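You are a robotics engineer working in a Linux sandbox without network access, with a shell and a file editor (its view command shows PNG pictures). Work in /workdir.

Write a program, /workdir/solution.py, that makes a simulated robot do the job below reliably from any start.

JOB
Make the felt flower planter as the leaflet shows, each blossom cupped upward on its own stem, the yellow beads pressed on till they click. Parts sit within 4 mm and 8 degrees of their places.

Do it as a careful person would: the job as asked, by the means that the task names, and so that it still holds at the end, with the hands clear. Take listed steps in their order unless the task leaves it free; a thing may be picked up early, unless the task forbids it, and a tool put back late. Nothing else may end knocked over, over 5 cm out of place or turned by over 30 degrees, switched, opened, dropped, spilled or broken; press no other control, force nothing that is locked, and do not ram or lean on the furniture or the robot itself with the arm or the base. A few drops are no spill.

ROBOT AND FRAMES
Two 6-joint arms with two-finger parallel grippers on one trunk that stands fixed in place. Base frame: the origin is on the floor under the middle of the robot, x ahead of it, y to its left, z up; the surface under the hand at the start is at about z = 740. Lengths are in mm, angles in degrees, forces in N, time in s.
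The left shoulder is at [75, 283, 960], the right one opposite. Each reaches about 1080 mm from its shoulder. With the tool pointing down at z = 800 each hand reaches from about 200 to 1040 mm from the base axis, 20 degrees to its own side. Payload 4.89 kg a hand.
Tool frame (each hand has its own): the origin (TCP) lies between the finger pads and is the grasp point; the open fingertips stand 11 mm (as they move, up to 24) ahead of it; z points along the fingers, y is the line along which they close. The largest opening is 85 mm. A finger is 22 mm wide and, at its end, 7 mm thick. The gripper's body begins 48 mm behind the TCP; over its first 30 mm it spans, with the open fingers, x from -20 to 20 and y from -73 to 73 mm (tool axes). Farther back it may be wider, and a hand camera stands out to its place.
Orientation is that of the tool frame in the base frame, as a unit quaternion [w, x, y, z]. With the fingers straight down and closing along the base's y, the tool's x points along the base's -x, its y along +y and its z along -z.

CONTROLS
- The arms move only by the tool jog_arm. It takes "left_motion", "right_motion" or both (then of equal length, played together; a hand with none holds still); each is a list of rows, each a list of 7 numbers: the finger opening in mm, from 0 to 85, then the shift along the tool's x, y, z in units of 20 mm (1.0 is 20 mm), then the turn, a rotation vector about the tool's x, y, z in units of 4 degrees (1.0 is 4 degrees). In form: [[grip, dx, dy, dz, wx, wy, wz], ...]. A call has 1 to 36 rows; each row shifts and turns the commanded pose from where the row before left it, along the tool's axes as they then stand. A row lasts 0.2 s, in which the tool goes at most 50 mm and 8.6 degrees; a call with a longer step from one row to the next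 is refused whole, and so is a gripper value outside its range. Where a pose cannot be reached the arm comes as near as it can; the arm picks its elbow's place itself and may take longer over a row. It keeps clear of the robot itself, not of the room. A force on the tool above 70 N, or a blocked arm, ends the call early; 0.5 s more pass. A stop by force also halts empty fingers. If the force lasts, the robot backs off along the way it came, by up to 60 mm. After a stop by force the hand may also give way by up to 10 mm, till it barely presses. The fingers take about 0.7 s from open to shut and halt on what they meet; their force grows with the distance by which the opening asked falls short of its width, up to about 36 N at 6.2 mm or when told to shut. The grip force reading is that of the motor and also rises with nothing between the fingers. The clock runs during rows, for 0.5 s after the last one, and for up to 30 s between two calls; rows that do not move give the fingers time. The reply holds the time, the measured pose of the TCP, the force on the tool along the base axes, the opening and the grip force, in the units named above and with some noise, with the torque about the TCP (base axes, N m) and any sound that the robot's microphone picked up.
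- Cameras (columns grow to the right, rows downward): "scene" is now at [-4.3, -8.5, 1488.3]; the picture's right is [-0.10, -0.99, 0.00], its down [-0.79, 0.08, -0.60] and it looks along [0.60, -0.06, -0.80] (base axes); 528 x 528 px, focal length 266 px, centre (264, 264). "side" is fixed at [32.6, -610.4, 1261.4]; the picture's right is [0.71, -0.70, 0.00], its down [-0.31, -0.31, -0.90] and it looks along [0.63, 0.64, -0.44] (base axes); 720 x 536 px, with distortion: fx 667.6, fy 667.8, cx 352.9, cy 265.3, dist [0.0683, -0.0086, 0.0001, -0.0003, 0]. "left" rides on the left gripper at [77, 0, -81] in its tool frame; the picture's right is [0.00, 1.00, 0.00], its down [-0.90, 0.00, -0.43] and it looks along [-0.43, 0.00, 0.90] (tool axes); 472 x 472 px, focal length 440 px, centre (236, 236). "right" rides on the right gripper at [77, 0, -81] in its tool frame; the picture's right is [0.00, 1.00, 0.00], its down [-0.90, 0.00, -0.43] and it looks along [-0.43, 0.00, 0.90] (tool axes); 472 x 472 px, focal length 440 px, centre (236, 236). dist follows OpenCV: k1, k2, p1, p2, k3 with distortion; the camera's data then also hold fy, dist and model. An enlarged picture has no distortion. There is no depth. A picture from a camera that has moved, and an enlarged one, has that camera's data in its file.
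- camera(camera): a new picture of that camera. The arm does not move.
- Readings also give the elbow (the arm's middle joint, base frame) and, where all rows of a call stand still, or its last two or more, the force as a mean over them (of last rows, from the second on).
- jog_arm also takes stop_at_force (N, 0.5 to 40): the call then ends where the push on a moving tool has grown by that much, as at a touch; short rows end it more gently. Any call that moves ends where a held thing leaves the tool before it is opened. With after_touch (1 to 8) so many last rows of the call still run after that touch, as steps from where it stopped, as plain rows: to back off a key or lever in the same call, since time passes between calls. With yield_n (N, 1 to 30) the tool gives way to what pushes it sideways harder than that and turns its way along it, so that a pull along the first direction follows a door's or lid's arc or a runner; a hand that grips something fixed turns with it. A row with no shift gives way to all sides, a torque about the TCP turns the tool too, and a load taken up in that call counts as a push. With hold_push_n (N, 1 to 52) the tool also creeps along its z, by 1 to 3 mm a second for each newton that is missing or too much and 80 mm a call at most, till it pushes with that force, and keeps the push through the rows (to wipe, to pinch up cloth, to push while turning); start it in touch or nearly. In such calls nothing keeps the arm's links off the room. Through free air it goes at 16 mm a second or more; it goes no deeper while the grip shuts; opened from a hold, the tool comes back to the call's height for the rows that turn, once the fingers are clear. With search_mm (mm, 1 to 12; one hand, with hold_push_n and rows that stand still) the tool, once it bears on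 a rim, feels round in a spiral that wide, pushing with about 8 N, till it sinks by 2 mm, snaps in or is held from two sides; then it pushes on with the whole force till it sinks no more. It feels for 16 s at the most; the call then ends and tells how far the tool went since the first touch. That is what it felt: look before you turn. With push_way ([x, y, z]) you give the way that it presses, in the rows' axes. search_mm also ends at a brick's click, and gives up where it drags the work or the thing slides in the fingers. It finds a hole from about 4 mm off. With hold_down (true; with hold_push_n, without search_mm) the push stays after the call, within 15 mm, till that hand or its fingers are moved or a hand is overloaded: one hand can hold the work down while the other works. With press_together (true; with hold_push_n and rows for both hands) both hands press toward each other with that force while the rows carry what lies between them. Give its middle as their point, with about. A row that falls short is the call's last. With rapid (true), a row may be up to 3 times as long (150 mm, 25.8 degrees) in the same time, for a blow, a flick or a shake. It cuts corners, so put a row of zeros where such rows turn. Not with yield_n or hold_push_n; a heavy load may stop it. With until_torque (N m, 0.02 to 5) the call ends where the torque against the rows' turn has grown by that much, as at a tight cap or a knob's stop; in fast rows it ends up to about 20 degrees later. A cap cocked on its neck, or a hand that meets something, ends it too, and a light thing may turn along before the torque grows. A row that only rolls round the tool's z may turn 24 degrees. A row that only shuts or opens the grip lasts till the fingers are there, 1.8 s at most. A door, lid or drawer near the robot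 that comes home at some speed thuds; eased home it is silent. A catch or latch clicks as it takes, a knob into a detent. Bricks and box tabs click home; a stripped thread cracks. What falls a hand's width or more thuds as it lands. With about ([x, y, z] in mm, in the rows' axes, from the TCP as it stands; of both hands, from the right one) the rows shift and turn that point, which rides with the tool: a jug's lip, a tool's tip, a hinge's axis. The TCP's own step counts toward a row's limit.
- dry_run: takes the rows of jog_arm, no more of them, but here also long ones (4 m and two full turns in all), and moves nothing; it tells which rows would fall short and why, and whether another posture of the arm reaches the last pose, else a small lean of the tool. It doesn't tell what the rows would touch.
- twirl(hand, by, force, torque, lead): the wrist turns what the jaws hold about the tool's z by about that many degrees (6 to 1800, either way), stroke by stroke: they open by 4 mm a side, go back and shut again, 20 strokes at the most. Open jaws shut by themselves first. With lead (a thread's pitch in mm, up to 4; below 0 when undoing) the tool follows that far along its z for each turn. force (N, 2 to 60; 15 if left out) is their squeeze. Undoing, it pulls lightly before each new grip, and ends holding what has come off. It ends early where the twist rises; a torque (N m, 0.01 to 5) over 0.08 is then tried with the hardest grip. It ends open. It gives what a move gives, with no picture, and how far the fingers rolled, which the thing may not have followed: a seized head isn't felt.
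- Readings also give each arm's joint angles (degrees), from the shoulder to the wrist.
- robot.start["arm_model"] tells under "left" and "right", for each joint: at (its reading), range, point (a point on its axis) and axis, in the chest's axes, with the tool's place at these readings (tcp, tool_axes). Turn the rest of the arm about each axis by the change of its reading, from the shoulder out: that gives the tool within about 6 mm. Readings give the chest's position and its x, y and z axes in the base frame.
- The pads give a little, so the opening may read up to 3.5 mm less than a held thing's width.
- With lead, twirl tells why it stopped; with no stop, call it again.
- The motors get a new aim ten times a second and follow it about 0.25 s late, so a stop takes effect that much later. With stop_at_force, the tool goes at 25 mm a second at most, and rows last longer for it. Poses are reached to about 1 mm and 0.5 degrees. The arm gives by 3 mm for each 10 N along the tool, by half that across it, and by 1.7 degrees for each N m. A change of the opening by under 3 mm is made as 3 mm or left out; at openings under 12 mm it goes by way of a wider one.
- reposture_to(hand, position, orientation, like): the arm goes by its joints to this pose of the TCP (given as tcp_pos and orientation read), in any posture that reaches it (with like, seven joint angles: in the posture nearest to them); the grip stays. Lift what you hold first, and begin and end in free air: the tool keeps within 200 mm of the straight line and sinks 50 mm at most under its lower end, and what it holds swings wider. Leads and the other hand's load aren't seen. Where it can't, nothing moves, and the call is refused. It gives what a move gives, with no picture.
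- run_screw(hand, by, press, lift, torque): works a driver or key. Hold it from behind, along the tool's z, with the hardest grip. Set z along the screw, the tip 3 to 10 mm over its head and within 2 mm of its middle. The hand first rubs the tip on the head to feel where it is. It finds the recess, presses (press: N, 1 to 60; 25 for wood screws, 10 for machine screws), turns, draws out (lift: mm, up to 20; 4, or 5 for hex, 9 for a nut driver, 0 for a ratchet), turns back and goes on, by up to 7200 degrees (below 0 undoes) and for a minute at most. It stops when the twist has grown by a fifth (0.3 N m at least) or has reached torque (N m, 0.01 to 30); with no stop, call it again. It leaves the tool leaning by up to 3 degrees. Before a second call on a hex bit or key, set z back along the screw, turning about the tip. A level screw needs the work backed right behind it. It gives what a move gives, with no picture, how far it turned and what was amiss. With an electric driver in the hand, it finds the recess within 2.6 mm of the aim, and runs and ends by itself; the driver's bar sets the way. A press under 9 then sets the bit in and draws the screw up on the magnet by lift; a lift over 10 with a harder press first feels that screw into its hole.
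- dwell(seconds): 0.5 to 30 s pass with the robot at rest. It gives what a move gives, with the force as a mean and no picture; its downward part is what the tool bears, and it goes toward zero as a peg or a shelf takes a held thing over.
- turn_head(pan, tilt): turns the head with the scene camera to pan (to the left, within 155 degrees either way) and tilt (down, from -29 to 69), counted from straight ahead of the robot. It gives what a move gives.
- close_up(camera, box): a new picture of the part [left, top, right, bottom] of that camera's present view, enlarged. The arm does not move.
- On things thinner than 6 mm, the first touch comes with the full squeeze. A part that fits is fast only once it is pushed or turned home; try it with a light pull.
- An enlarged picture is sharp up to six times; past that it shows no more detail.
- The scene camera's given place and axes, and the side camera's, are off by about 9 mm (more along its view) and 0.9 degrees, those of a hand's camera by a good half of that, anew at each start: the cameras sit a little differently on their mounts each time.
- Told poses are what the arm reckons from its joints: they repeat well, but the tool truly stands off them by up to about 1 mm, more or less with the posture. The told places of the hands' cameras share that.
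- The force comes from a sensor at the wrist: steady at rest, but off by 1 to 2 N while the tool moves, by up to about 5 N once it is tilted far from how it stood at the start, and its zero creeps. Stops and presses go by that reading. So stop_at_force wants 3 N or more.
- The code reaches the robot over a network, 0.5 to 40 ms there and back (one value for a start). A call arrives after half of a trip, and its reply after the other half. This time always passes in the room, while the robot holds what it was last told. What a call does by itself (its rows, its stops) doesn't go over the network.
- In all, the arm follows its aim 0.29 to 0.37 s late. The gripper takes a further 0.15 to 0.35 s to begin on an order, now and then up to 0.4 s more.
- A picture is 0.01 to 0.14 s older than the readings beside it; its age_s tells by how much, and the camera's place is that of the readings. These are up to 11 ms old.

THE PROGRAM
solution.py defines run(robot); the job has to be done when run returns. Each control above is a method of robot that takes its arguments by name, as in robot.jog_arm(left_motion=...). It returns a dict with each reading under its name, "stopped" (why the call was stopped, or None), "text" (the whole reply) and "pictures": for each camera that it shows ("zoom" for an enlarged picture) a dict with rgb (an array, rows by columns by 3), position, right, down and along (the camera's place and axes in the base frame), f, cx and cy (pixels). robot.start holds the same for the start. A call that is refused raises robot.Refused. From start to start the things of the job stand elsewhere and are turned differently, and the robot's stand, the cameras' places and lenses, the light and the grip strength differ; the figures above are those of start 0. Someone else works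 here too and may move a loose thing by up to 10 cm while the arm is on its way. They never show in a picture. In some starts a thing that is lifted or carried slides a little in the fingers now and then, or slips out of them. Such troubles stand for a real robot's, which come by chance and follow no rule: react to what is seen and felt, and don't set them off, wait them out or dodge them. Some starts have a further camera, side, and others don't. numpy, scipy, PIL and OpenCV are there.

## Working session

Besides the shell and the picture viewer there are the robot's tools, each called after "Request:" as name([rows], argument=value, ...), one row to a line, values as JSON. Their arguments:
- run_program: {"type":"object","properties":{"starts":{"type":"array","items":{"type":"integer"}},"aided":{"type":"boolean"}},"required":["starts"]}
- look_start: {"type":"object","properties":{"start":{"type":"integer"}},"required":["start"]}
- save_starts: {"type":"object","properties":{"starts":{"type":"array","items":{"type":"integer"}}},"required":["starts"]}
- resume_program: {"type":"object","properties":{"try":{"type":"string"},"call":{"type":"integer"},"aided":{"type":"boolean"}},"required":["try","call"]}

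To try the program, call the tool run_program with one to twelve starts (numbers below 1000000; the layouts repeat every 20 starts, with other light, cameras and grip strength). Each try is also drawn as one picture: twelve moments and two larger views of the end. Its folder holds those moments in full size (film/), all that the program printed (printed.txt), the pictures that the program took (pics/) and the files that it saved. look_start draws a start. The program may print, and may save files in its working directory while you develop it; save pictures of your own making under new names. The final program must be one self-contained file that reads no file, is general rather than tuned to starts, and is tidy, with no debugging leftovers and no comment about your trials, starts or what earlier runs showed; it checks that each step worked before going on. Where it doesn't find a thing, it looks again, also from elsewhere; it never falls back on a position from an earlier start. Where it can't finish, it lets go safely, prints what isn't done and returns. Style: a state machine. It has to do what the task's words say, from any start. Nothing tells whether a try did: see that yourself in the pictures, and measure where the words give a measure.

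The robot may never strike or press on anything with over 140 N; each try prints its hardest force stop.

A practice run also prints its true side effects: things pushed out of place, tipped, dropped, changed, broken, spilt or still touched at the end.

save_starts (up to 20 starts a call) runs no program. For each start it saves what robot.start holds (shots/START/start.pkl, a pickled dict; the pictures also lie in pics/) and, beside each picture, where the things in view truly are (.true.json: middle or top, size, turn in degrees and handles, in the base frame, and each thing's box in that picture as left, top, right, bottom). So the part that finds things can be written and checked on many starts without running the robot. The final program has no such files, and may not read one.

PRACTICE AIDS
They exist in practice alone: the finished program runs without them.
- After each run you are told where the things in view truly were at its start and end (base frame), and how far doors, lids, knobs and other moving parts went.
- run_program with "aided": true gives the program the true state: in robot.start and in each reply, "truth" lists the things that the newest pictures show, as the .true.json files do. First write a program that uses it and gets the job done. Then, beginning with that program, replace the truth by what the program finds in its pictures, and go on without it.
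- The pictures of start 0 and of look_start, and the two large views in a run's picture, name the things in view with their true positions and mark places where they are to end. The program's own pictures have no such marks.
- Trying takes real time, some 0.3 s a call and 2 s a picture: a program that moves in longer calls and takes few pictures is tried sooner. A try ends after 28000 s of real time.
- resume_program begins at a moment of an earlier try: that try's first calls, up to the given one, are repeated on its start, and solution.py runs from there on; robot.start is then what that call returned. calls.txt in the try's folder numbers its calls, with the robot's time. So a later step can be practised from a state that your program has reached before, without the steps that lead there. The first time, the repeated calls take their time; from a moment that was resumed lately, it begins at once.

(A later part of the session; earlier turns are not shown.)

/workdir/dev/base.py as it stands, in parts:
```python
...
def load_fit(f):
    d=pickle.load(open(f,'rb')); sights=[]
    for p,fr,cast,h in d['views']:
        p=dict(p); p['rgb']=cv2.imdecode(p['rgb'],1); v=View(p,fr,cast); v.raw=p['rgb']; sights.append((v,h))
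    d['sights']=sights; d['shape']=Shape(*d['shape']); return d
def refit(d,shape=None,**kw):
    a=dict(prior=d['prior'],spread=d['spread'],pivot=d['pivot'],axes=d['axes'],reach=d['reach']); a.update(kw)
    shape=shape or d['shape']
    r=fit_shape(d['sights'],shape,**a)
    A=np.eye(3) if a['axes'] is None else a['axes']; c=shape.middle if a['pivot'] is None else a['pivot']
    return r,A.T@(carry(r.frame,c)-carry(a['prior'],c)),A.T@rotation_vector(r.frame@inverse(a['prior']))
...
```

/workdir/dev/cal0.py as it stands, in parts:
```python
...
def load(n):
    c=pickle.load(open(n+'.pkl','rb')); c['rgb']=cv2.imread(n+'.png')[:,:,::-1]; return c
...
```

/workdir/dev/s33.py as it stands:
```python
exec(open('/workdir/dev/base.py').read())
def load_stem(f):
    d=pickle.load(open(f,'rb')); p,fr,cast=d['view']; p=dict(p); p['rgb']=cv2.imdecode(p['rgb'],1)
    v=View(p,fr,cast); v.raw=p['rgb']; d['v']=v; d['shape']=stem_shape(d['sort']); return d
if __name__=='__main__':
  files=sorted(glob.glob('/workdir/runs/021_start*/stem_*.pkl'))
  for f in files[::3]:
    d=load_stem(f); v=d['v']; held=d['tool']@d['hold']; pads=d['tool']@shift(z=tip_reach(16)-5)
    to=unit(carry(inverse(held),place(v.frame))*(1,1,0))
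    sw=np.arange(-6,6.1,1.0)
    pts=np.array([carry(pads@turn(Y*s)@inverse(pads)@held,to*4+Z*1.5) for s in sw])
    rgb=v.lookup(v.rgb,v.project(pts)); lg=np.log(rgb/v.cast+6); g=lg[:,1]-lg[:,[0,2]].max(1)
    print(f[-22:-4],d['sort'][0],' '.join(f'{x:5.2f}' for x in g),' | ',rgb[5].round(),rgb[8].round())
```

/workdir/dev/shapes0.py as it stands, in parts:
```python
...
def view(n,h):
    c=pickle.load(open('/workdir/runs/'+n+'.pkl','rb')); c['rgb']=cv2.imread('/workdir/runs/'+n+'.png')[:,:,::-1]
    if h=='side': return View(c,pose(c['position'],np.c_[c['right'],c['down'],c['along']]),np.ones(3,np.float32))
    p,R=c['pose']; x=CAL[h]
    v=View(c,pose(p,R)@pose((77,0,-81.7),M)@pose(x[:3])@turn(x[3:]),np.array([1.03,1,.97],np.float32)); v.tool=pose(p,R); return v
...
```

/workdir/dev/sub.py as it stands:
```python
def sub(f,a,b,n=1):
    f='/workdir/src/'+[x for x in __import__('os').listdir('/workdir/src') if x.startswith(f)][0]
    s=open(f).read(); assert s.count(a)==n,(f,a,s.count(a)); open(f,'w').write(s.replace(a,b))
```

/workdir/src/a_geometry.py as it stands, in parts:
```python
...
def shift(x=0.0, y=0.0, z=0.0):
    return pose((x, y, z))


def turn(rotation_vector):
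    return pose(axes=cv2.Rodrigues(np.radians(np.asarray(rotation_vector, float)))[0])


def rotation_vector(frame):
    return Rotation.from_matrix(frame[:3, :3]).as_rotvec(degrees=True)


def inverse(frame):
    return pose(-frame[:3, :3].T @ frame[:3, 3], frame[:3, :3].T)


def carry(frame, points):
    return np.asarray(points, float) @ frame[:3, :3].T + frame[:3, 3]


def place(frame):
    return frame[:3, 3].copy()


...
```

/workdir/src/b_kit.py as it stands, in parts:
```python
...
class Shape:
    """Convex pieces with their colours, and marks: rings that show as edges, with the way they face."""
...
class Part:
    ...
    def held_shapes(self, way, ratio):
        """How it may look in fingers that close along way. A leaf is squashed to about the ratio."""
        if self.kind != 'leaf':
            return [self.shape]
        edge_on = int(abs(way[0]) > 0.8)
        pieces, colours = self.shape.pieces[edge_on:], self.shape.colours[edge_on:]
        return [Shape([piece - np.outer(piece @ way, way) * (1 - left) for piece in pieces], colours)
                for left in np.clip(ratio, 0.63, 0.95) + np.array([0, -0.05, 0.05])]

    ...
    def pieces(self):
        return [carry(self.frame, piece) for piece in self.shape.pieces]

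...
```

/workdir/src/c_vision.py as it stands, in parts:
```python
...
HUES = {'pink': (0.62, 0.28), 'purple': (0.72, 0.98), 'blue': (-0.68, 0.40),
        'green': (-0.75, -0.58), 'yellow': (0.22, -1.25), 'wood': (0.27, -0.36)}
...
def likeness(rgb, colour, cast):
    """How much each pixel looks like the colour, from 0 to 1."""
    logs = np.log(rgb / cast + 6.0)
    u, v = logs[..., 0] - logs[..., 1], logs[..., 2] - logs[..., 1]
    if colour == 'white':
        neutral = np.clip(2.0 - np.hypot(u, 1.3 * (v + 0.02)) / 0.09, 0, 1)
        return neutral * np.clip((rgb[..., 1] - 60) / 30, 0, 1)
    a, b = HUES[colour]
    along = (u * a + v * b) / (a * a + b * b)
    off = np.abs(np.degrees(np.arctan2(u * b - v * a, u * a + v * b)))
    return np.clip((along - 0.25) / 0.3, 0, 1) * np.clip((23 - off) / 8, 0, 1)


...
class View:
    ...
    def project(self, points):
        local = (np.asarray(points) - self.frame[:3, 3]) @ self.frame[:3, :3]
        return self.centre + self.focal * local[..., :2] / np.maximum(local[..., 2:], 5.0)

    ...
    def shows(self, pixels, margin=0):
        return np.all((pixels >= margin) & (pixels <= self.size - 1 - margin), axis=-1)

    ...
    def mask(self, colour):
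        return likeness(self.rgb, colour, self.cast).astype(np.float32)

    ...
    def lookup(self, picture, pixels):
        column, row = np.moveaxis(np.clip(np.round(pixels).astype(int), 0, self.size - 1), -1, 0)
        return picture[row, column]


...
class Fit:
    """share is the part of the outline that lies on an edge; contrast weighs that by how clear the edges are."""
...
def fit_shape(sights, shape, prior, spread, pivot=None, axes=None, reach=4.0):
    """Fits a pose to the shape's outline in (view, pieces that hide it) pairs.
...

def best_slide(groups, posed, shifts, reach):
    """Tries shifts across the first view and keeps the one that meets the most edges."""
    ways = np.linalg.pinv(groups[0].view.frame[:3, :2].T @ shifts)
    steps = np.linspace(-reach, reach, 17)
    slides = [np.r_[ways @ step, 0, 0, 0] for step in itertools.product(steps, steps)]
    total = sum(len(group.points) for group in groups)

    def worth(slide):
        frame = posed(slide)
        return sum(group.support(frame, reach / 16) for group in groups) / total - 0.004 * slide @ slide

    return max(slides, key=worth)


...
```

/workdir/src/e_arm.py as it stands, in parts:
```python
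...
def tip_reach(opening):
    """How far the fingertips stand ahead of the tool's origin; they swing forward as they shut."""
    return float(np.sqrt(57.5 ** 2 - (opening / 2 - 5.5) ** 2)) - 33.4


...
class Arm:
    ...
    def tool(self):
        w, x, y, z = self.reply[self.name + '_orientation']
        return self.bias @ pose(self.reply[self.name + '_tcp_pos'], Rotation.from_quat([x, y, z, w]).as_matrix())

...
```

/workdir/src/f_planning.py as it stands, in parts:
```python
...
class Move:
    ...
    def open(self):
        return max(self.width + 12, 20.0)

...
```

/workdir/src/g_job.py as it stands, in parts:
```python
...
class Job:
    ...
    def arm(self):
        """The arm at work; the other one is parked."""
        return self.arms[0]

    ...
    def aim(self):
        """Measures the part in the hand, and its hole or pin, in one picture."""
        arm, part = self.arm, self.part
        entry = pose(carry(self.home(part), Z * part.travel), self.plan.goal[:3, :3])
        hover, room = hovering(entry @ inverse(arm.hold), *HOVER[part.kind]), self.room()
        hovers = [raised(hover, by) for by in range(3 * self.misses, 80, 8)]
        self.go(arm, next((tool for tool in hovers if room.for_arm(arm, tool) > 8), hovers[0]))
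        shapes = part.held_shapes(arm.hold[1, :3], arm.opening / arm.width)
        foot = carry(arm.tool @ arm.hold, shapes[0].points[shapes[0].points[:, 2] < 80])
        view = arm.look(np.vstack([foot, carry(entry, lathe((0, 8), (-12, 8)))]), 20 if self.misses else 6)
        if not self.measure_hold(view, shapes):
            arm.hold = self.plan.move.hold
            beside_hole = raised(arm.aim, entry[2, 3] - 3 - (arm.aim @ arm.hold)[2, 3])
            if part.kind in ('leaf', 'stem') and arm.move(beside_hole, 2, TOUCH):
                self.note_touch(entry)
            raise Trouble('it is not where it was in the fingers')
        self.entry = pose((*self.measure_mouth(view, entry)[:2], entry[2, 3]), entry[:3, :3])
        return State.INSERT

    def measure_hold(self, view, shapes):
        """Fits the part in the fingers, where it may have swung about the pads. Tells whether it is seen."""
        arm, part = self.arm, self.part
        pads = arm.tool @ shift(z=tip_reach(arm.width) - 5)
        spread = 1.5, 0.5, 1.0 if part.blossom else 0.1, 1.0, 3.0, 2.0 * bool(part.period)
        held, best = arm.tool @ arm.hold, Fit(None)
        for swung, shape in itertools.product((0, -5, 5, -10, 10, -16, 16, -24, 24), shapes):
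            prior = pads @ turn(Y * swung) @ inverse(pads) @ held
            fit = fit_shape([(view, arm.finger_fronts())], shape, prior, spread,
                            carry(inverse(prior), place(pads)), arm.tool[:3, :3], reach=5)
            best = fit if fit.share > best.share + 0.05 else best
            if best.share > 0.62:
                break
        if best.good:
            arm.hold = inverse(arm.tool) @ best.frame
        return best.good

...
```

```bash
cd /workdir; python3 - <<'E'
exec(open('/workdir/dev/sub.py').read())
sub('c','''    a, b = HUES[colour]
''','''    if colour == 'greenish':
        return np.clip(0.35 - np.maximum(u, v) / 0.06, 0, 1)
    a, b = HUES[colour]
''')
E
cat > dev/s34.py <<'E'
exec(open('/workdir/dev/s33.py').read().split("if __name__")[0])
from multiprocessing import Pool
def one(a):
    f,true_sw,dy=a
    d=load_stem(f); v=d['v']; tool=d['tool']; held0=tool@d['hold']; pads=tool@shift(z=tip_reach(16)-5)
    held=pads@turn(Y*true_sw+X*dy)@inverse(pads)@held0
    frames=[pads@turn(Y*s)@inverse(pads)@held for s in np.arange(-25,25,0.2)]
    tips=v.project(np.array([carry(fr,Z*1.5) for fr in frames])+4*tool[:3,0])
    run=np.cumsum(v.lookup(v.mask('greenish'),tips)*v.shows(tips)-0.5)
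    k=np.argmax(run-np.minimum.accumulate(run)); prior=frames[k]
    out=[tool[:3,:3].T@(place(prior)-place(held0))]
    sh=d['shape']
    for shape,hid in ((Shape(sh.pieces,['greenish']*3),[]),(Shape(sh.pieces[:1],['greenish']),[carry(prior,p) for p in sh.pieces[1:]])):
        fit=fit_shape([(v,d['hiders']+hid)],shape,prior,(0.5,0.5,0.1,1,0.5,0),carry(inverse(prior),place(pads)),tool[:3,:3],reach=3)
        out.append(np.r_[tool[:3,:3].T@(place(fit.frame)-place(held0)),fit.share])
    return out
files=sorted(glob.glob('/workdir/runs/021_start*/stem_*.pkl'))
rng=np.random.default_rng(0)
jobs=[(f,rng.uniform(-15,15),rng.uniform(-.7,.7)) for f in files]
with Pool(8) as p: R=p.map(one,jobs)
for (f,s,dy),r in zip(jobs,R): print(f[-20:-4],r[0][:2],r[1][[0,1,3]],r[2][[0,1,3]])
E
nproc; python3 dev/s34.py
```

```text
2
start14/stem_0_0 [0.4  0.42] [0.68 0.08 0.86] [0.66 0.07 0.97]
start14/stem_0_1 [0.29 0.86] [0.63 0.09 0.85] [0.61 0.09 0.99]
start14/stem_0_2 [ 0.26 -0.74] [0.69 0.09 0.87] [0.66 0.08 1.  ]
start14/stem_0_3 [ 0.77 -0.41] [0.69 0.08 0.83] [0.66 0.07 0.93]
start14/stem_1_0 [-0.56 -1.16] [0.47 1.03 0.99] [0.46 1.03 0.99]
start14/stem_1_1 [0.15 1.32] [0.44 0.95 0.97] [0.45 0.95 0.97]
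start14/stem_1_2 [0.23 1.24] [0.47 0.9  0.99] [0.48 0.89 0.99]
start14/stem_1_3 [0.17 0.86] [0.46 0.83 0.98] [0.45 0.83 0.98]
start14/stem_2_0 [ 0.12 -0.07] [0.38 0.34 0.84] [0.39 0.33 0.98]
start14/stem_2_1 [-0.01  0.14] [0.33 0.34 0.86] [0.32 0.34 0.99]
start14/stem_2_2 [0.06 0.67] [0.4  0.3  0.84] [0.38 0.3  0.96]
start14/stem_2_3 [ 0.41 -0.27] [0.36 0.25 0.85] [0.36 0.25 0.98]
start14/stem_3_0 [-0.64  0.31] [-0.28  0.17  0.95] [-0.28  0.17  0.95]
start14/stem_3_1 [-0.92 -1.26] [-0.32  0.15  0.97] [-0.33  0.15  0.96]
start14/stem_3_2 [-0.44 -0.4 ] [-0.26  0.15  0.98] [-0.26  0.15  0.98]
start14/stem_3_3 [-0.66  0.29] [-0.33  0.1   0.99] [-0.32  0.1   0.98]
start16/stem_0_0 [ 0.33 -0.4 ] [ 0.57 -0.19  0.83] [ 0.6  -0.2   0.99]
start16/stem_0_1 [0.21 0.35] [ 0.49 -0.18  0.85] [ 0.54 -0.2   0.98]
start16/stem_0_2 [ 0.23 -0.71] [ 0.57 -0.18  0.8 ] [ 0.59 -0.19  0.94]
start16/stem_0_3 [0.29 0.26] [ 0.51 -0.21  0.82] [ 0.56 -0.2   0.94]
start16/stem_1_0 [0.27 0.47] [0.66 0.05 0.98] [0.66 0.05 0.96]
start16/stem_1_1 [0.05 0.43] [0.6  0.02 0.93] [0.6  0.02 0.93]
start16/stem_1_2 [ 0.28 -1.03] [0.65 0.02 0.98] [0.64 0.02 0.97]
start16/stem_1_3 [ 0.03 -0.32] [ 0.63 -0.01  0.98] [ 0.62 -0.01  0.97]
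start16/stem_2_0 [ 0.41 -0.59] [0.61 0.41 0.83] [0.61 0.4  0.9 ]
start16/stem_2_1 [0.27 0.47] [0.51 0.35 0.86] [0.53 0.34 0.97]
start16/stem_2_2 [0.38 0.79] [0.59 0.34 0.86] [0.59 0.33 0.99]
start16/stem_2_3 [0.36 0.63] [0.56 0.31 0.88] [0.55 0.29 0.98]
start16/stem_3_0 [-0.17 -0.78] [0.2  0.37 0.96] [0.2  0.38 0.95]
start16/stem_3_1 [-0.15  1.18] [0.16 0.36 0.94] [0.15 0.36 0.94]
start16/stem_3_2 [-0.12  0.8 ] [0.2  0.36 1.  ] [0.2  0.36 1.  ]
start16/stem_3_3 [-0.15 -0.21] [0.16 0.33 1.  ] [0.15 0.33 0.99]
start17/stem_0_0 [ 0.46 -0.31] [0.6  0.03 0.86] [0.61 0.01 0.99]
start17/stem_0_1 [ 0.24 -0.79] [ 0.59 -0.01  0.85] [ 0.58 -0.02  0.94]
start17/stem_0_2 [0.45 0.71] [ 0.6  -0.03  0.84] [ 0.61 -0.05  0.97]
start17/stem_0_3 [ 0.61 -0.77] [ 0.63 -0.05  0.82] [ 0.63 -0.04  0.86]
start17/stem_1_0 [-1.12 -1.21] [-0.39  0.06  0.99] [-0.41  0.06  0.99]
start17/stem_1_1 [-0.77  0.2 ] [-0.4   0.05  1.  ] [-0.41  0.04  1.  ]
start17/stem_1_2 [-0.75 -1.32] [-0.37  0.01  0.98] [-0.38  0.01  0.98]
start17/stem_1_3 [-0.63  0.11] [-0.39 -0.01  0.98] [-0.39 -0.01  0.97]
start17/stem_2_0 [0.43 0.  ] [0.47 0.08 0.88] [0.46 0.05 0.99]
start17/stem_2_1 [ 0.1  -0.51] [0.48 0.06 0.87] [0.43 0.05 0.98]
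start17/stem_2_2 [ 0.05 -0.42] [0.46 0.06 0.87] [0.46 0.04 0.99]
start17/stem_2_3 [ 0.17 -0.77] [ 0.47 -0.01  0.84] [ 0.45 -0.02  0.92]
start17/stem_3_0 [ 0.09 -0.6 ] [0.3  0.1  0.99] [0.3  0.09 0.99]
start17/stem_3_1 [-0.71 -1.23] [-0.19 -0.17  0.96] [-0.18 -0.17  0.96]
start17/stem_3_2 [-0.68 -0.95] [-0.18 -0.19  0.98] [-0.18 -0.19  0.97]
start17/stem_3_3 [-0.69 -1.2 ] [-0.19 -0.18  0.98] [-0.19 -0.18  0.97]
start21/stem_0_0 [-0.18 -0.85] [0.25 0.5  0.8 ] [0.24 0.5  0.97]
start21/stem_0_1 [-0.13 -0.58] [0.21 0.4  0.73] [0.24 0.38 0.85]
start21/stem_0_2 [0.26 0.48] [0.28 0.42 0.76] [0.29 0.42 0.92]
start21/stem_0_3 [ 0.07 -0.76] [0.2  0.41 0.76] [0.25 0.39 0.92]
start21/stem_1_0 [-0.03 -0.1 ] [0.35 0.52 1.  ] [0.35 0.52 1.  ]
start21/stem_1_1 [-0.61 -1.15] [0.31 0.49 0.93] [0.31 0.49 0.93]
start21/stem_1_2 [-0.35 -0.62] [0.35 0.46 0.99] [0.34 0.46 0.98]
start21/stem_1_3 [0.06 1.26] [0.39 0.43 0.95] [0.4  0.43 0.94]
start21/stem_2_0 [-0.03  0.87] [0.39 0.43 0.83] [0.38 0.43 0.99]
start21/stem_2_1 [ 0.18 -0.02] [0.29 0.41 0.76] [0.3  0.37 0.84]
start21/stem_2_2 [0.09 0.77] [0.34 0.35 0.78] [0.33 0.35 0.91]
start21/stem_2_3 [0.05 0.77] [0.32 0.34 0.82] [0.32 0.33 0.96]
start21/stem_3_0 [0.25 0.19] [0.52 0.15 0.95] [0.52 0.15 0.94]
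start21/stem_3_1 [-0.03 -0.16] [0.47 0.12 0.99] [0.47 0.12 0.98]
start21/stem_3_2 [-0.07  0.69] [0.5  0.09 0.97] [0.51 0.09 0.96]
start21/stem_3_3 [-0.3   0.73] [0.49 0.09 0.99] [0.49 0.09 0.99]
start24/stem_0_0 [0.18 0.38] [ 0.39 -0.    0.75] [0.4  0.04 0.92]
start24/stem_0_1 [ 0.24 -0.1 ] [ 0.31 -0.06  0.79] [ 0.39 -0.04  0.87]
start24/stem_0_2 [ 0.38 -0.11] [0.4  0.05 0.78] [0.45 0.05 0.98]
start24/stem_0_3 [0.33 0.16] [0.44 0.12 0.78] [0.43 0.05 0.87]
start24/stem_1_0 [ 0.28 -0.34] [ 0.57 -0.1   0.99] [ 0.57 -0.1   0.99]
start24/stem_1_1 [0.33 0.35] [ 0.57 -0.15  0.96] [ 0.58 -0.16  0.96]
start24/stem_1_2 [ 0.72 -0.25] [ 0.55 -0.13  0.98] [ 0.56 -0.14  0.98]
start24/stem_1_3 [0.48 0.94] [ 0.54 -0.11  0.99] [ 0.54 -0.11  0.99]
start24/stem_2_0 [ 0.51 -0.74] [ 0.41 -1.01  0.83] [ 0.42 -1.02  0.93]
start24/stem_2_1 [ 0.38 -0.58] [ 0.31 -1.04  0.81] [ 0.38 -1.01  0.89]
start24/stem_2_2 [ 0.6 -0.6] [ 0.4  -0.91  0.78] [ 0.45 -0.91  0.94]
start24/stem_2_3 [0.39 0.24] [ 0.29 -0.84  0.83] [ 0.36 -0.82  0.96]
start24/stem_3_0 [-0.46 -0.4 ] [ 0.66 -0.97  1.  ] [ 0.67 -0.97  1.  ]
start24/stem_3_1 [ 0.79 -0.54] [ 0.71 -0.95  0.98] [ 0.72 -0.96  0.98]
start24/stem_3_2 [0.22 0.98] [ 0.69 -0.94  0.99] [ 0.68 -0.94  0.99]
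start24/stem_3_3 [0.27 1.16] [ 0.65 -0.88  0.97] [ 0.64 -0.89  0.96]
start36/stem_0_0 [0.29 0.13] [ 0.52 -0.39  0.85] [ 0.53 -0.4   0.94]
start36/stem_0_1 [ 0.35 -0.87] [ 0.5  -0.25  0.83] [ 0.47 -0.28  0.88]
start36/stem_0_2 [0.35 0.35] [ 0.49 -0.21  0.83] [ 0.49 -0.21  0.91]
start36/stem_0_3 [ 0.12 -0.66] [ 0.46 -0.06  0.78] [ 0.43 -0.17  0.84]
start36/stem_1_0 [ 0.45 -0.03] [ 0.78 -0.26  1.  ] [ 0.77 -0.26  1.  ]
start36/stem_1_1 [ 0.24 -1.31] [ 0.71 -0.27  0.97] [ 0.71 -0.27  0.96]
start36/stem_1_2 [0.53 0.84] [ 0.77 -0.25  0.98] [ 0.77 -0.25  0.97]
start36/stem_1_3 [ 0.38 -0.82] [ 0.73 -0.19  0.93] [ 0.73 -0.19  0.92]
start36/stem_2_0 [ 0.56 -0.83] [ 0.74 -0.5   0.83] [ 0.74 -0.5   0.9 ]
start36/stem_2_1 [ 0.48 -0.44] [ 0.69 -0.43  0.79] [ 0.7  -0.43  0.83]
start36/stem_2_2 [0.54 0.45] [ 0.74 -0.24  0.88] [ 0.73 -0.24  1.  ]
start36/stem_2_3 [ 0.56 -0.31] [ 0.7  -0.2   0.87] [ 0.67 -0.2   0.98]
start36/stem_3_0 [-0.3   0.88] [ 0.36 -0.22  0.96] [ 0.36 -0.22  0.95]
start36/stem_3_1 [-0.25 -1.09] [ 0.31 -0.26  0.97] [ 0.32 -0.26  0.97]
start36/stem_3_2 [ 0.08 -0.21] [ 0.36 -0.15  0.99] [ 0.36 -0.15  0.99]
start36/stem_3_3 [ 0.05 -0.07] [ 0.31 -0.11  0.95] [ 0.31 -0.11  0.94]
start37/stem_0_0 [0.39 0.74] [ 0.64 -0.15  0.89] [ 0.65 -0.15  0.99]
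start37/stem_0_1 [ 0.33 -0.13] [ 0.63 -0.16  0.85] [ 0.63 -0.15  0.91]
start37/stem_0_2 [ 1.02 -0.49] [ 0.81 -0.14  0.88] [ 0.83 -0.15  0.97]
start37/stem_0_3 [ 0.45 -0.16] [ 0.65 -0.15  0.85] [ 0.66 -0.16  0.83]
start37/stem_1_0 [-0.4   0.83] [ 0.12 -0.04  0.99] [ 0.12 -0.04  0.99]
start37/stem_1_1 [-0.43  0.81] [ 0.06 -0.08  0.98] [ 0.07 -0.08  0.98]
start37/stem_1_2 [-0.13 -0.27] [ 0.12 -0.09  1.  ] [ 0.12 -0.09  1.  ]
start37/stem_1_3 [-0.24  1.13] [ 0.11 -0.14  0.97] [ 0.09 -0.14  0.97]
start37/stem_2_0 [ 0.26 -0.45] [0.36 0.06 0.81] [0.36 0.05 0.93]
start37/stem_2_1 [0.41 0.2 ] [0.42 0.05 0.77] [0.41 0.03 0.8 ]
start37/stem_2_2 [ 0.37 -0.41] [0.38 0.01 0.84] [0.39 0.01 0.94]
start37/stem_2_3 [0.04 0.19] [ 0.29 -0.01  0.85] [ 0.3  -0.01  0.97]
start37/stem_3_0 [-0.37  0.07] [-0.09 -0.45  0.99] [-0.09 -0.45  0.99]
start37/stem_3_1 [-0.42 -0.7 ] [-0.13 -0.47  0.95] [-0.14 -0.47  0.95]
start37/stem_3_2 [-0.64  0.98] [-0.1  -0.49  0.99] [-0.1  -0.49  0.99]
start37/stem_3_3 [-0.74  1.13] [-0.12 -0.5   0.99] [-0.12 -0.5   0.99]
start38/stem_0_0 [-0.17 -0.24] [-0.   -0.32  0.91] [-0.02 -0.32  0.99]
start38/stem_0_1 [-0.65  0.61] [-0.06 -0.3   0.86] [-0.07 -0.3   0.88]
start38/stem_0_2 [-0.5   0.33] [-0.   -0.28  0.85] [-0.02 -0.29  0.87]
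start38/stem_0_3 [-0.36  0.07] [-0.01 -0.34  0.85] [-0.04 -0.29  0.85]
start38/stem_1_0 [ 0.05 -0.77] [ 0.46 -0.55  1.  ] [ 0.45 -0.55  1.  ]
start38/stem_1_1 [-0.03 -0.21] [ 0.42 -0.54  1.  ] [ 0.42 -0.54  0.99]
start38/stem_1_2 [ 0.22 -0.82] [ 0.47 -0.52  0.98] [ 0.47 -0.52  0.98]
start38/stem_1_3 [ 0.12 -1.31] [ 0.43 -0.45  0.98] [ 0.43 -0.45  0.98]
start38/stem_3_0 [ 0.17 -1.22] [ 0.52 -0.38  0.96] [ 0.52 -0.38  0.96]
start38/stem_3_1 [0.05 0.05] [ 0.44 -0.3   0.98] [ 0.45 -0.3   0.98]
start38/stem_3_2 [ 0.39 -0.27] [ 0.5  -0.3   0.99] [ 0.52 -0.3   0.98]
start38/stem_3_3 [-0.28 -1.1 ] [ 0.45 -0.28  0.93] [ 0.46 -0.28  0.92]
```

```bash
cd /workdir; python3 - <<'E'
exec(open('/workdir/dev/sub.py').read())
sub('c','''def best_slide(''','''def ending_at_foot(view, frames, across):
    """Of a stem's poses as it swings toward the camera, the one whose foot lies where the green ends, if that shows."""
    ends = view.project([carry(frame, Z * 1.5) + 4 * np.cross(frame[:3, 2], across) for frame in frames])
    green = np.cumsum(view.lookup(view.mask('greenish'), ends) * view.shows(ends) - 0.5)
    best = np.argmax(green - np.minimum.accumulate(green))
    return [frames[best]] if view.shows(ends[best], 6) else []


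def best_slide(''')
sub('g','''        held, best = arm.tool @ arm.hold, Fit(None)
        for swung, shape in itertools.product((0, -5, 5, -10, 10, -16, 16, -24, 24), shapes):
            prior = pads @ turn(Y * swung) @ inverse(pads) @ held
''','''        swings = np.arange(-25, 25, 0.2) if part.kind == 'stem' else (0, -5, 5, -10, 10, -16, 16, -24, 24)
        priors = [pads @ turn(Y * by) @ inverse(pads) @ arm.tool @ arm.hold for by in swings]
        if part.kind == 'stem':
            priors = ending_at_foot(view, priors, arm.tool[:3, 1])
        best = Fit(None)
        for prior, shape in itertools.product(priors, shapes):
''')
sub('b','''        """How it may look in fingers that close along way. A leaf is squashed to about the ratio."""
        if self.kind != 'leaf':
''','''        """How it may look in fingers that close along way. A leaf is squashed to about the ratio; a stem looks pale."""
        if self.kind == 'stem':
            return [Shape(self.shape.pieces, ['greenish'] * 3)]
        if self.kind != 'leaf':
''')
sub('g',"20 if self.misses else 6)","6 + 14 * min(self.misses, 2))")
E
cat > dev/s34.py <<'E'
exec(open('/workdir/dev/s33.py').read().split("if __name__")[0])
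from multiprocessing import Pool
def one(a):
    f,true_sw,dy=a
    d=load_stem(f); v=d['v']; tool=d['tool']; held0=tool@d['hold']; pads=tool@shift(z=tip_reach(16)-5)
    held=pads@turn(Y*true_sw+X*dy)@inverse(pads)@held0
    frames=[pads@turn(Y*s)@inverse(pads)@held for s in np.arange(-25,25,0.2)]
    prior=ending_at_foot(v,frames,tool[:3,1])[0]
    sh=d['shape']; out=[]
    for sp,reach in (((0.5,0.5,0.1,1,0.5,0),3),((1.5,0.5,0.1,1,3,0),5)):
        fit=fit_shape([(v,d['hiders'])],Shape(sh.pieces,['greenish']*3),prior,sp,carry(inverse(prior),place(pads)),tool[:3,:3],reach=reach)
        out.append(np.r_[tool[:3,:3].T@(place(fit.frame)-place(held0)),fit.share,rotation_vector(inverse(tool)@fit.frame@inverse(held0)@tool)])
    return out
files=sorted(glob.glob('/workdir/runs/021_start*/stem_*.pkl'))
rng=np.random.default_rng(0)
jobs=[(f,rng.uniform(-15,15),rng.uniform(-.7,.7)) for f in files]
with Pool(2) as p: R=np.array(p.map(one,jobs))
print(R.mean(0),R.std(0),R.min(0),R.max(0),np.abs(R[:,0]-R[:,1]).max(0),sep='\n')
E
python3 dev/s34.py
echo; grep -n -B12 -A30 -m1 '!!!' runs/021_start21/log.txt | cut -c1-220
```

```text
[[ 0.37 -0.05  0.01  0.91  0.07  0.24 -0.  ]
 [ 0.37 -0.05  0.    0.91  0.08  0.28 -0.  ]]
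[[0.29 0.39 0.02 0.08 0.27 0.23 0.03]
 [0.29 0.39 0.02 0.08 0.27 0.35 0.03]]
[[-0.4  -1.04 -0.04  0.73 -0.33 -0.42 -0.07]
 [-0.41 -1.04 -0.03  0.73 -0.32 -0.85 -0.07]]
[[0.81 1.03 0.1  1.   0.8  0.61 0.09]
 [0.78 1.03 0.1  1.   0.8  1.12 0.09]]
[0.07 0.02 0.03 0.02 0.07 0.99 0.  ]

159-  219.3 CHOOSE bead of flower 4 cpu 30
160-  219.3 SEARCH bead of flower 4 cpu 30
161-  224.3       r 21  [ 430.4 -300.8 1016.3] yaw 0.2 tilt 9.9 open 85.3 gf 0.1 F [-0.2, -0.5, -0.1] 
162-  224.3    examine bead of flower 4 [ 472.53 -306.01  739.35] area 145
163-  227.6       r 12  [ 452.8 -329.1  919.4] yaw 75.0 tilt 0.2 open 85.3 gf 0.0 F [-0.1, -0.1, 0.1] 
164-  227.6    -> True [ 470.41 -305.51  746.6 ] axis [0. 0. 1.]
165-  227.6 CHOOSE bead of flower 4 cpu 31
166-  227.6 LOCATE short stem of flower 1 cpu 31
167-  227.6    plan short stem of flower 1: left home True width 16.0 cost 4.2 pick yaw 45 tilt 0 put yaw 45 tilt 0 lean 0->0 foot 188.0
168-  232.8       r 11  [ 420.2 -539.7 1000.2] yaw 0.1 tilt 0.4 open 85.3 gf 0.0 F [0.0, 0.0, -0.4] 
169-  236.2       l 13  [738.69 210.18 895.33] yaw 44.9 tilt 0.2 open 28.1 gf 0.1 F [-0.4, -0.2, -0.9] 
170-  236.2    fit 060_locate share 0.55 n 210 d [ 1.13  0.74 -0.01] rot [ 0.26 -0.3   0.  ] at [740.56 210.99 808.84]
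171:  236.2    !!! Trouble('it is not where it was')
172-  236.2 RECOVER short stem of flower 1 cpu 33
173-  238.0       l 4  [739.09 210.38 945.53] yaw 44.9 tilt 0.3 open 28.1 gf 0.1 F [0.3, -0.1, -0.9] 
174-  238.0 CHOOSE short stem of flower 1 cpu 33
175-  238.0 SEARCH short stem of flower 1 cpu 33
176-  240.3       l 8  [ 700.88  208.93 1020.23] yaw -0.2 tilt 10.1 open 85.3 gf 0.0 F [-0.3, -0.4, -0.2] 
177-  240.3    examine short stem of flower 1 [771.47 211.43 748.35] area 315
178-  243.6       l 12  [745.62 235.67 932.83] yaw -74.8 tilt 0.3 open 85.3 gf 0.0 F [0.1, -0.8, -0.3] 
179-  246.7       l 11  [705.09 210.23 959.63] yaw 0.0 tilt 4.8 open 85.3 gf 0.0 F [0.4, -0.2, -0.6] 
180-  249.7       l 11  [735.95 186.58 961.93] yaw 75.0 tilt 0.2 open 85.3 gf 0.0 F [0.1, -0.4, -0.3] 
181-  249.7    loose 068 share 0.56 n 434
182-  249.7    -> True [740.64 210.56 801.97] axis [-0.01  0.    1.  ]
183-  249.7 CHOOSE short stem of flower 1 cpu 38
184-  249.7 LOCATE short stem of flower 1 cpu 38
185-  249.7    plan short stem of flower 1: left home True width 16.0 cost 3.7 pick yaw 82 tilt 1 put yaw 90 tilt 0 lean 1->0 foot 188.0
186-  257.7       l 3  [739.89 210.68 897.33] yaw 82.5 tilt 0.9 open 28.4 gf 0.0 F [-0.4, -0.4, 0.0] 
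187-  257.7    fit 070_locate share 0.56 n 202 d [-1.    1.06 -0.12] rot [ 0.88  0.62 -0.  ] at [740.19 210.72 809.85]
188-  257.7 PICK short stem of flower 1 cpu 40
189-  261.1       l 12 {'stop_at_force': 4.0} [739.39 210.58 842.63] yaw 82.5 tilt 0.9 open 28.4 gf 0.1 F [0.3, -0.5, -0.5] 
190-  262.4       l 1  [739.39 210.58 842.63] yaw 82.5 tilt 0.9 open 15.5 gf 19.9 F [0.3, -0.6, -0.5] 
191-  263.7       l 3  [739.19 210.48 872.13] yaw 82.6 tilt 0.9 open 15.5 gf 20.2 F [0.8, -0.8, -0.9] 
192-  270.1       l 28  [622.98  -6.76 900.63] yaw -85.8 tilt 0.2 open 15.5 gf 20.2 F [-0.2, -0.2, 0.0] 
193-  272.8       l 9  [632.99   0.93 900.63] yaw -25.5 tilt 0.2 open 15.5 gf 20.3 F [0.0, -0.9, 0.1] 
194-  274.4       l 4  [633.99   3.83 900.43] yaw -8.7 tilt 0.3 open 15.5 gf 20.4 F [0.1, -1.0, -0.8] 
195-  277.0       l 9  [630.11  14.03 900.33] yaw 49.9 tilt 0.1 open 15.5 gf 20.9 F [0.9, -1.1, -0.6] 
196-  277.0 AIM short stem of flower 1 cpu 40
197-  279.2       l 7  [622.61  17.44 900.03] yaw 90.0 tilt 0.1 open 15.5 gf 19.7 F [0.3, -0.1, -0.3] 
198-  279.2    fit 071_aim share 0.63 n 219 d [0.15 0.21 0.01] rot [-0.21  0.12 -0.  ] at [622.34  17.43 859.35]
199-  279.2    fit 072_aim share 0.64 n 73 d [ 0.27  0.38 -0.01] rot [0. 0. 0.] at [622.91   5.96 782.34]
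200-  279.2 INSERT short stem of flower 1 cpu 40
201-  280.4       l 1  [622.9    5.84 900.43] yaw 90.0 tilt 0.6 open 15.5 gf 19.8 F [0.1, -0.5, -0.8] 
```

```bash
cd /workdir; grep -n -B22 -A14 -m1 '!!!' runs/021_start14/log.txt | cut -c1-220; echo; grep -n -A3 -B12 'VERIFY long stem of flower 2' runs/021_start16/log.txt | cut -c1-220
```

```text
57-   84.5    fit 024_aim share 0.27 n 90 d [1.38 0.09 0.  ] rot [-0.7   4.48  0.03] at [633.71  78.83 827.48]
58-   84.5    fit 025_aim share 0.21 n 91 d [ 1.9  -0.33  0.  ] rot [ 1.15  4.41 -0.56] at [632.3   79.31 827.48]
59-   84.5    fit 026_aim share 0.27 n 90 d [0.91 0.26 0.  ] rot [-0.77  4.07  0.18] at [633.92  78.16 827.45]
60-   84.5    fit 027_aim share 0.21 n 45 d [-0.17  0.01 -0.  ] rot [-0.05 -0.2  -0.04] at [633.32  67.09 827.62]
61-   84.5    fit 028_aim share 0.23 n 47 d [0.13 0.02 0.  ] rot [-0.05  0.59 -0.03] at [633.33  67.8  827.55]
62-   84.5    fit 029_aim share 0.17 n 44 d [-0.25 -0.03 -0.  ] rot [ 0.07 -0.43  0.04] at [633.22  66.9  827.65]
63-   84.5    fit 030_aim share 0.21 n 92 d [1.22 0.03 0.  ] rot [-0.19  0.64  0.07] at [633.39  79.26 827.58]
64-   84.5    fit 031_aim share 0.34 n 99 d [ 1.52 -0.11  0.  ] rot [ 0.46  4.28 -0.67] at [632.83  81.41 827.97]
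65-   84.5    fit 032_aim share 0.28 n 92 d [1.08 0.2  0.  ] rot [-0.53  0.01  0.13] at [633.73  78.8  827.52]
66-   84.5    fit 033_aim share 0.23 n 27 d [0.36 0.03 0.  ] rot [-0.08  1.1  -0.11] at [633.38  65.24 828.17]
67-   84.5    fit 034_aim share 0.20 n 32 d [ 0.52 -0.05  0.  ] rot [0.07 1.08 0.11] at [633.19  65.4  828.17]
68-   84.5    fit 035_aim share 0.24 n 22 d [-0.07  0.04 -0.  ] rot [-0.1   0.35 -0.09] at [633.4   64.44 828.28]
69-   84.5    fit 036_aim share 0.28 n 101 d [ 0.54 -0.56  0.  ] rot [ 0.34 -0.11 -0.24] at [632.48  81.25 828.19]
70-   84.5    fit 037_aim share 0.34 n 100 d [ 0.84 -0.25  0.  ] rot [ 0.43 -0.56 -0.32] at [632.74  81.32 828.12]
71-   84.5    fit 038_aim share 0.23 n 101 d [-0.04 -0.66  0.  ] rot [ 0.46  0.82 -0.72] at [632.25  81.14 828.32]
72-   84.5    fit 039_aim share 0.00 n 0 d [0. 0. 0.] rot [0. 0. 0.] at [633.31  60.44 829.78]
73-   84.5    fit 040_aim share 0.00 n 0 d [0. 0. 0.] rot [0. 0. 0.] at [633.31  60.44 829.78]
74-   84.5    fit 041_aim share 0.00 n 0 d [0. 0. 0.] rot [0. 0. 0.] at [633.31  60.44 829.78]
75-   84.5    fit 042_aim share 0.26 n 100 d [-0.26 -0.77  0.  ] rot [ 0.36 -6.37  0.05] at [632.31  81.31 828.44]
76-   84.5    fit 043_aim share 0.31 n 101 d [-0.47 -0.27  0.  ] rot [ 0.26 -6.21 -0.43] at [632.78  81.19 828.47]
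77-   84.5    fit 044_aim share 0.24 n 103 d [-0.54 -0.85  0.  ] rot [ 0.35 -5.35 -0.83] at [632.08  81.53 828.6 ]
78-   89.9       l 17 {'stop_at_force': 4.0} [634.21  72.76 868.21] yaw -89.8 tilt 0.2 open 2.6 gf 35.1 F [0.7, 1.0, 0.7] ["stopped in row 7 (left hand): the force on the tool changed by as much as was asked; the command
79:   89.9    !!! Trouble('it is not where it was in the fingers')
80-   89.9 RECOVER leaf of flower 2 cpu 14
81-   91.1       l 2  [633.61  72.86 888.31] yaw -89.8 tilt 0.2 open 2.6 gf 35.3 F [-0.3, 1.5, -0.3] 
82-   91.1 AIM leaf of flower 2 cpu 14
83-   92.7       l 4  [633.21  72.87 903.11] yaw -90.3 tilt 0.1 open 2.6 gf 35.0 F [0.5, 0.0, -0.9] 
84-   92.7    fit 046_aim share 0.83 n 90 d [0.27 0.06 0.02] rot [ 0.6  -1.09  1.1 ] at [632.79  72.   829.81]
85-   92.7    fit 047_aim share 0.72 n 61 d [ 0.44  0.2  -0.01] rot [0. 0. 0.] at [633.93  84.93 782.9 ]
86-   92.7 INSERT leaf of flower 2 cpu 14
87-   93.9       l 1  [632.87  84.37 902.61] yaw -89.4 tilt 1.1 open 2.6 gf 34.8 F [-0.5, -0.2, 0.3] 
88-   96.3       l 8 {'stop_at_force': 4.0} [633.47  83.97 874.31] yaw -89.4 tilt 1.1 open 2.6 gf 35.5 F [0.3, 0.6, 0.5] 
89-   99.2       l 11 {'stop_at_force': 4.0} [633.87  83.96 854.71] yaw -89.4 tilt 1.1 open 2.6 gf 35.5 F [-0.1, 0.0, 0.8] 
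90-  100.6       l 1  [633.87  83.86 854.61] yaw -89.4 tilt 1.5 open 16.0 gf 0.1 F [0.3, 0.1, 0.4] 
91-  101.9       l 3  [633.97  84.06 909.51] yaw -89.4 tilt 1.5 open 16.0 gf 0.0 F [0.3, 0.4, -0.3] 
92-  101.9 VERIFY leaf of flower 2 cpu 14
93-  101.9    fit 048_verify share 0.97 n 120 d [ 0.31  0.21 -0.09] rot [0.18 0.03 1.22] at [633.82  84.8  817.32]

227-  314.7       l 7  [ 567.42 -103.95  943.1 ] yaw 113.3 tilt 0.2 open 15.5 gf 20.0 F [0.7, -0.1, 0.3] 
228-  314.7 AIM long stem of flower 2 cpu 40
229-  319.7       l 21  [ 581.47 -122.84  935.  ] yaw -44.6 tilt 0.2 open 15.5 gf 19.9 F [0.3, 0.2, 0.2] 
230-  319.7    fit 069_aim share 0.70 n 156 d [ 0.45  0.9  -0.  ] rot [0.41 0.11 0.  ] at [ 581.16 -122.36  878.1 ]
231-  319.7    fit 070_aim share 0.72 n 74 d [ 0.04  0.04 -0.01] rot [0. 0. 0.] at [ 572.59 -114.82  783.39]
232-  319.7 INSERT long stem of flower 2 cpu 40
233-  320.8       l 1  [ 572.51 -115.21  934.5 ] yaw -44.6 tilt 0.3 open 15.5 gf 19.9 F [0.5, -0.1, 0.2] 
234-  322.5       l 5 {'stop_at_force': 4.0} [ 572.71 -115.31  915.7 ] yaw -44.6 tilt 0.3 open 15.5 gf 19.9 F [0.4, -0.3, 0.5] 
235-  323.6       l 2  [ 572.71 -115.21  915.9 ] yaw -44.6 tilt 0.3 open 15.5 gf 19.7 F [0.2, -0.3, 0.2] 
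236-  327.2       l 14 {'stop_at_force': 4.0} [ 572.51 -115.21  890.4 ] yaw -44.6 tilt 0.3 open 15.5 gf 19.8 F [0.9, 0.3, 1.1] ["stopped in row 14 (left hand): the force on the tool changed by as much as was asked; the c
237-  328.5       l 1  [ 572.51 -115.21  890.4 ] yaw -44.6 tilt 0.3 open 23.1 gf 0.1 F [0.6, 0.2, 0.6] 
238-  329.8       l 3  [ 572.11 -115.01  945.7 ] yaw -44.6 tilt 0.3 open 23.1 gf 0.0 F [0.6, 0.1, 0.3] 
239:  329.8 VERIFY long stem of flower 2 cpu 40
240-  329.8    fit 071_verify share 0.91 n 240 d [-0.18 -0.05  0.47] rot [-1.37 -1.02 -5.39] at [ 571.04 -112.94  843.83]
241-  329.8 LOCATE long stem of flower 2 cpu 41
242-  329.8    plan long stem of flower 2: right home True width 16.0 cost 4.0 pick yaw -5 tilt 2 put yaw 0 tilt 0 lean 2->0 foot 188.0
--
257-  347.6    fit 079_aim share 0.41 n 113 d [ 0.94 -0.2   0.  ] rot [0.69 6.56 0.  ] at [ 590.03 -116.07  879.26]
258-  347.6    fit 080_aim share 0.58 n 160 d [-1.43 -0.37 -0.  ] rot [ -0.06 -15.09  -0.  ] at [ 585.32 -115.76  878.84]
259-  347.6    fit 081_aim share 0.35 n 60 d [ 0.21 -0.03  0.  ] rot [-0.65  1.99 -0.  ] at [ 599.08 -114.97  881.49]
260-  347.6    fit 082_aim share 0.32 n 210 d [-1.6  -0.35 -0.  ] rot [ -0.71 -12.4   -0.  ] at [ 578.2  -115.37  879.74]
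261-  347.6    fit 083_aim share 0.77 n 74 d [ 0.11 -0.4  -0.01] rot [0. 0. 0.] at [ 572.66 -115.26  783.39]
262-  347.6 INSERT long stem of flower 2 cpu 44
263-  349.9       r 1  [ 573.5 -114.8  937. ] yaw 0.3 tilt 0.3 open 15.5 gf 18.0 F [0.0, 0.0, 0.3] 
264-  351.8       r 6 {'stop_at_force': 4.0} [ 573.5 -114.7  916.8] yaw 0.3 tilt 0.6 open 15.5 gf 18.0 F [0.0, -0.1, 0.1] 
265-  352.9       r 2  [ 572.3 -115.8  916.8] yaw 0.3 tilt 0.6 open 15.5 gf 17.7 F [0.1, 0.0, 0.3] 
266-  356.6       r 14 {'stop_at_force': 4.0} [ 572.8 -115.5  892.2] yaw 0.3 tilt 0.6 open 15.5 gf 17.7 F [0.0, 0.4, 1.0] ["stopped in row 14 (right hand): the force on the tool changed by as much as was asked; the comma
267-  357.9       r 1  [ 572.8 -115.5  892.2] yaw 0.3 tilt 0.6 open 23.1 gf 0.0 F [-0.1, 0.6, 0.5] 
268-  359.2       r 3  [ 572.8 -115.6  947.3] yaw 0.3 tilt 0.6 open 23.1 gf 0.0 F [-0.1, -0.1, -0.2] 
269:  359.2 VERIFY long stem of flower 2 cpu 44
270-  359.2    fit 084_verify share 0.85 n 261 d [ 0.06 -0.33  0.5 ] rot [-0.02  0.22 -0.13] at [ 572.91 -115.16  843.9 ]
271-  359.2 CHOOSE long stem of flower 2 cpu 45
272-  359.2 LOCATE long stem of flower 4 cpu 45
```

```bash
cd /workdir; cat > dev/s35.py <<'E'
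exec(open('/workdir/dev/base.py').read())
from multiprocessing import Pool
def one(f):
    d=pickle.load(open(f,'rb'))
    cols=d['shape'][1]
    if d['axes'] is not None or set(cols)!={'green'}: return None
    d=load_fit(f); sh=d['shape']
    leaf=len(sh.pieces)==1 and len(sh.pieces[0])==40
    a=refit(d); b=refit(d,Shape(sh.pieces,['greenish']*len(sh.pieces)))
    top=Z*sh.top
    return f,leaf,len(sh.pieces),a[0].share,b[0].share,carry(b[0].frame,top)-carry(a[0].frame,top)
files=sorted(glob.glob('/workdir/runs/0[12][0-9]_start*/*_[lva]*.pkl'))
files=[f for f in files if 'view' not in f and f.split('/')[-2][:3] in ('012','014','021','019','016')]
with Pool(2) as p: R=[r for r in p.map(one,files) if r]
for f,leaf,n,a,b,d in R: print(f[14:-4],'leaf' if leaf else 'stem',n,f'{a:.2f} {b:.2f}',d)
E
timeout 550 python3 dev/s35.py > dev/o1.txt; wc -l dev/o1.txt; grep stem dev/o1.txt | awk '{print}' | head -130
```

```text
70 dev/o1.txt
012_start1/041_locate stem 3 0.62 0.91 [0.   0.02 0.21]
012_start1/044_verify stem 3 0.88 0.95 [-0.11 -0.07  0.06]
012_start1/045_locate stem 3 0.71 0.89 [0.07 0.07 0.24]
012_start1/048_verify stem 3 0.84 0.94 [-0.05 -0.04  0.08]
012_start1/049_locate stem 3 0.74 0.92 [-0.08 -0.06  0.14]
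012_start1/052_verify stem 3 0.86 0.95 [-0.18 -0.14  0.28]
012_start1/053_locate stem 3 0.72 0.88 [0.   0.   0.16]
012_start1/056_verify stem 3 0.89 0.94 [ 0.12  0.1  -0.1 ]
012_start1/059_aim stem 3 0.81 0.90 [0.01 0.   0.01]
012_start1/063_aim stem 3 0.88 0.91 [-0.04 -0.01  0.08]
012_start1/067_aim stem 3 0.85 0.89 [-0.01 -0.01  0.05]
012_start1/071_aim stem 3 0.86 0.92 [-0.04 -0.03  0.07]
012_start1/075_aim stem 1 0.91 0.92 [0.02 0.   0.  ]
012_start1/079_aim stem 1 0.81 0.84 [-0.01 -0.02  0.  ]
012_start1/083_aim stem 1 0.94 0.95 [ 0.    0.04 -0.  ]
012_start1/087_aim stem 1 0.89 0.87 [-0.01 -0.04  0.01]
012_start1/091_aim stem 1 0.96 0.95 [-0.01  0.    0.  ]
012_start1/096_aim stem 1 0.96 0.96 [ 0.01 -0.    0.  ]
012_start1/101_aim stem 1 0.94 0.94 [0.02 0.02 0.  ]
012_start1/106_aim stem 1 0.89 0.94 [-0.08  0.02  0.02]
012_start5/038_locate stem 3 0.76 0.89 [-0.09 -0.1   0.18]
012_start5/041_verify stem 3 0.88 0.94 [ 0.    0.01 -0.04]
012_start5/042_locate stem 3 0.75 0.89 [0.07 0.06 0.11]
012_start5/045_verify stem 3 0.86 0.94 [ 0.37  0.34 -0.42]
012_start5/046_locate stem 3 0.78 0.90 [-0.06 -0.07  0.15]
012_start5/049_verify stem 3 0.85 0.96 [-0.15 -0.14  0.18]
012_start5/050_locate stem 3 0.85 0.94 [ 0.39  0.01 -0.05]
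012_start5/053_verify stem 3 0.91 0.95 [-0.02 -0.    0.03]
012_start5/056_aim stem 3 0.88 0.97 [-0.02 -0.02  0.04]
012_start5/060_aim stem 3 0.95 0.96 [-0.02 -0.01  0.03]
012_start5/064_aim stem 3 0.94 0.96 [-0.01 -0.    0.03]
012_start5/068_aim stem 3 0.92 0.94 [-0.01 -0.01  0.03]
012_start5/072_aim stem 1 0.86 0.87 [ 0.01 -0.   -0.  ]
012_start5/076_aim stem 1 0.95 0.95 [-0. -0.  0.]
012_start5/080_aim stem 1 0.96 0.95 [ 0.   -0.01  0.  ]
012_start5/084_aim stem 1 0.97 0.95 [ 0. -0.  0.]
012_start5/088_aim stem 1 0.90 0.90 [-0.01 -0.06  0.01]
012_start5/093_aim stem 1 0.87 0.87 [0.   0.01 0.  ]
012_start5/098_aim stem 1 0.94 0.94 [-0.01  0.01  0.  ]
012_start5/103_aim stem 1 0.89 0.94 [-0.07  0.01  0.  ]
012_start9/045_locate stem 3 0.78 0.91 [ 0.08 -0.09  0.26]
012_start9/048_verify stem 3 0.86 0.94 [ 0.02 -0.03 -0.03]
012_start9/049_locate stem 3 0.78 0.91 [ 0.11 -0.11  0.18]
012_start9/052_verify stem 3 0.85 0.94 [ 0.01  0.   -0.03]
012_start9/053_locate stem 3 0.84 0.95 [-0.05  0.03  0.21]
012_start9/056_verify stem 3 0.85 0.93 [-0.27  0.2   0.34]
012_start9/057_locate stem 3 0.82 0.93 [-0.01  0.01  0.16]
012_start9/060_verify stem 3 0.93 0.94 [-0.03  0.01  0.02]
012_start9/063_aim stem 3 0.64 0.84 [ 0.02 -0.02  0.02]
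012_start9/067_aim stem 3 0.71 0.84 [ 0.01 -0.    0.03]
012_start9/071_aim stem 3 0.75 0.82 [-0.   -0.    0.03]
012_start9/075_aim stem 3 0.87 0.88 [-0.   -0.    0.01]
012_start9/079_aim stem 1 0.81 0.82 [-0.05 -0.02  0.01]
012_start9/083_aim stem 1 0.83 0.87 [-0.02 -0.02  0.01]
012_start9/087_aim stem 1 0.96 0.97 [ 0.   -0.01  0.  ]
012_start9/091_aim stem 1 0.81 0.79 [ 0.   -0.03  0.  ]
012_start9/095_aim stem 1 0.89 0.87 [-0.06  0.02  0.01]
012_start9/100_aim stem 1 0.96 0.96 [0.02 0.   0.  ]
012_start9/105_aim stem 1 0.95 0.98 [-0.01 -0.01  0.  ]
012_start9/110_aim stem 1 0.94 0.96 [-0.   -0.02  0.  ]
014_start11/054_locate stem 3 0.78 0.91 [ 0.01 -0.01  0.06]
014_start11/057_verify stem 3 0.94 0.94 [ 0.01 -0.   -0.01]
014_start11/058_locate stem 3 0.81 0.94 [-0.03  0.04  0.05]
014_start11/061_verify stem 3 0.93 0.95 [-0.14  0.15  0.2 ]
014_start11/062_locate stem 3 0.77 0.90 [-0.03  0.03  0.05]
014_start11/065_verify stem 3 0.96 0.96 [ 0.01 -0.    0.  ]
014_start11/066_locate stem 3 0.95 0.93 [-0.21  0.21  0.09]
014_start11/069_verify stem 3 0.96 0.96 [ 0.02 -0.02 -0.03]
014_start11/072_aim stem 3 0.89 0.90 [ 0.06 -0.05 -0.01]
021_start21/060_locate stem 3 0.55 0.82 [0.02 0.02 0.09]
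```

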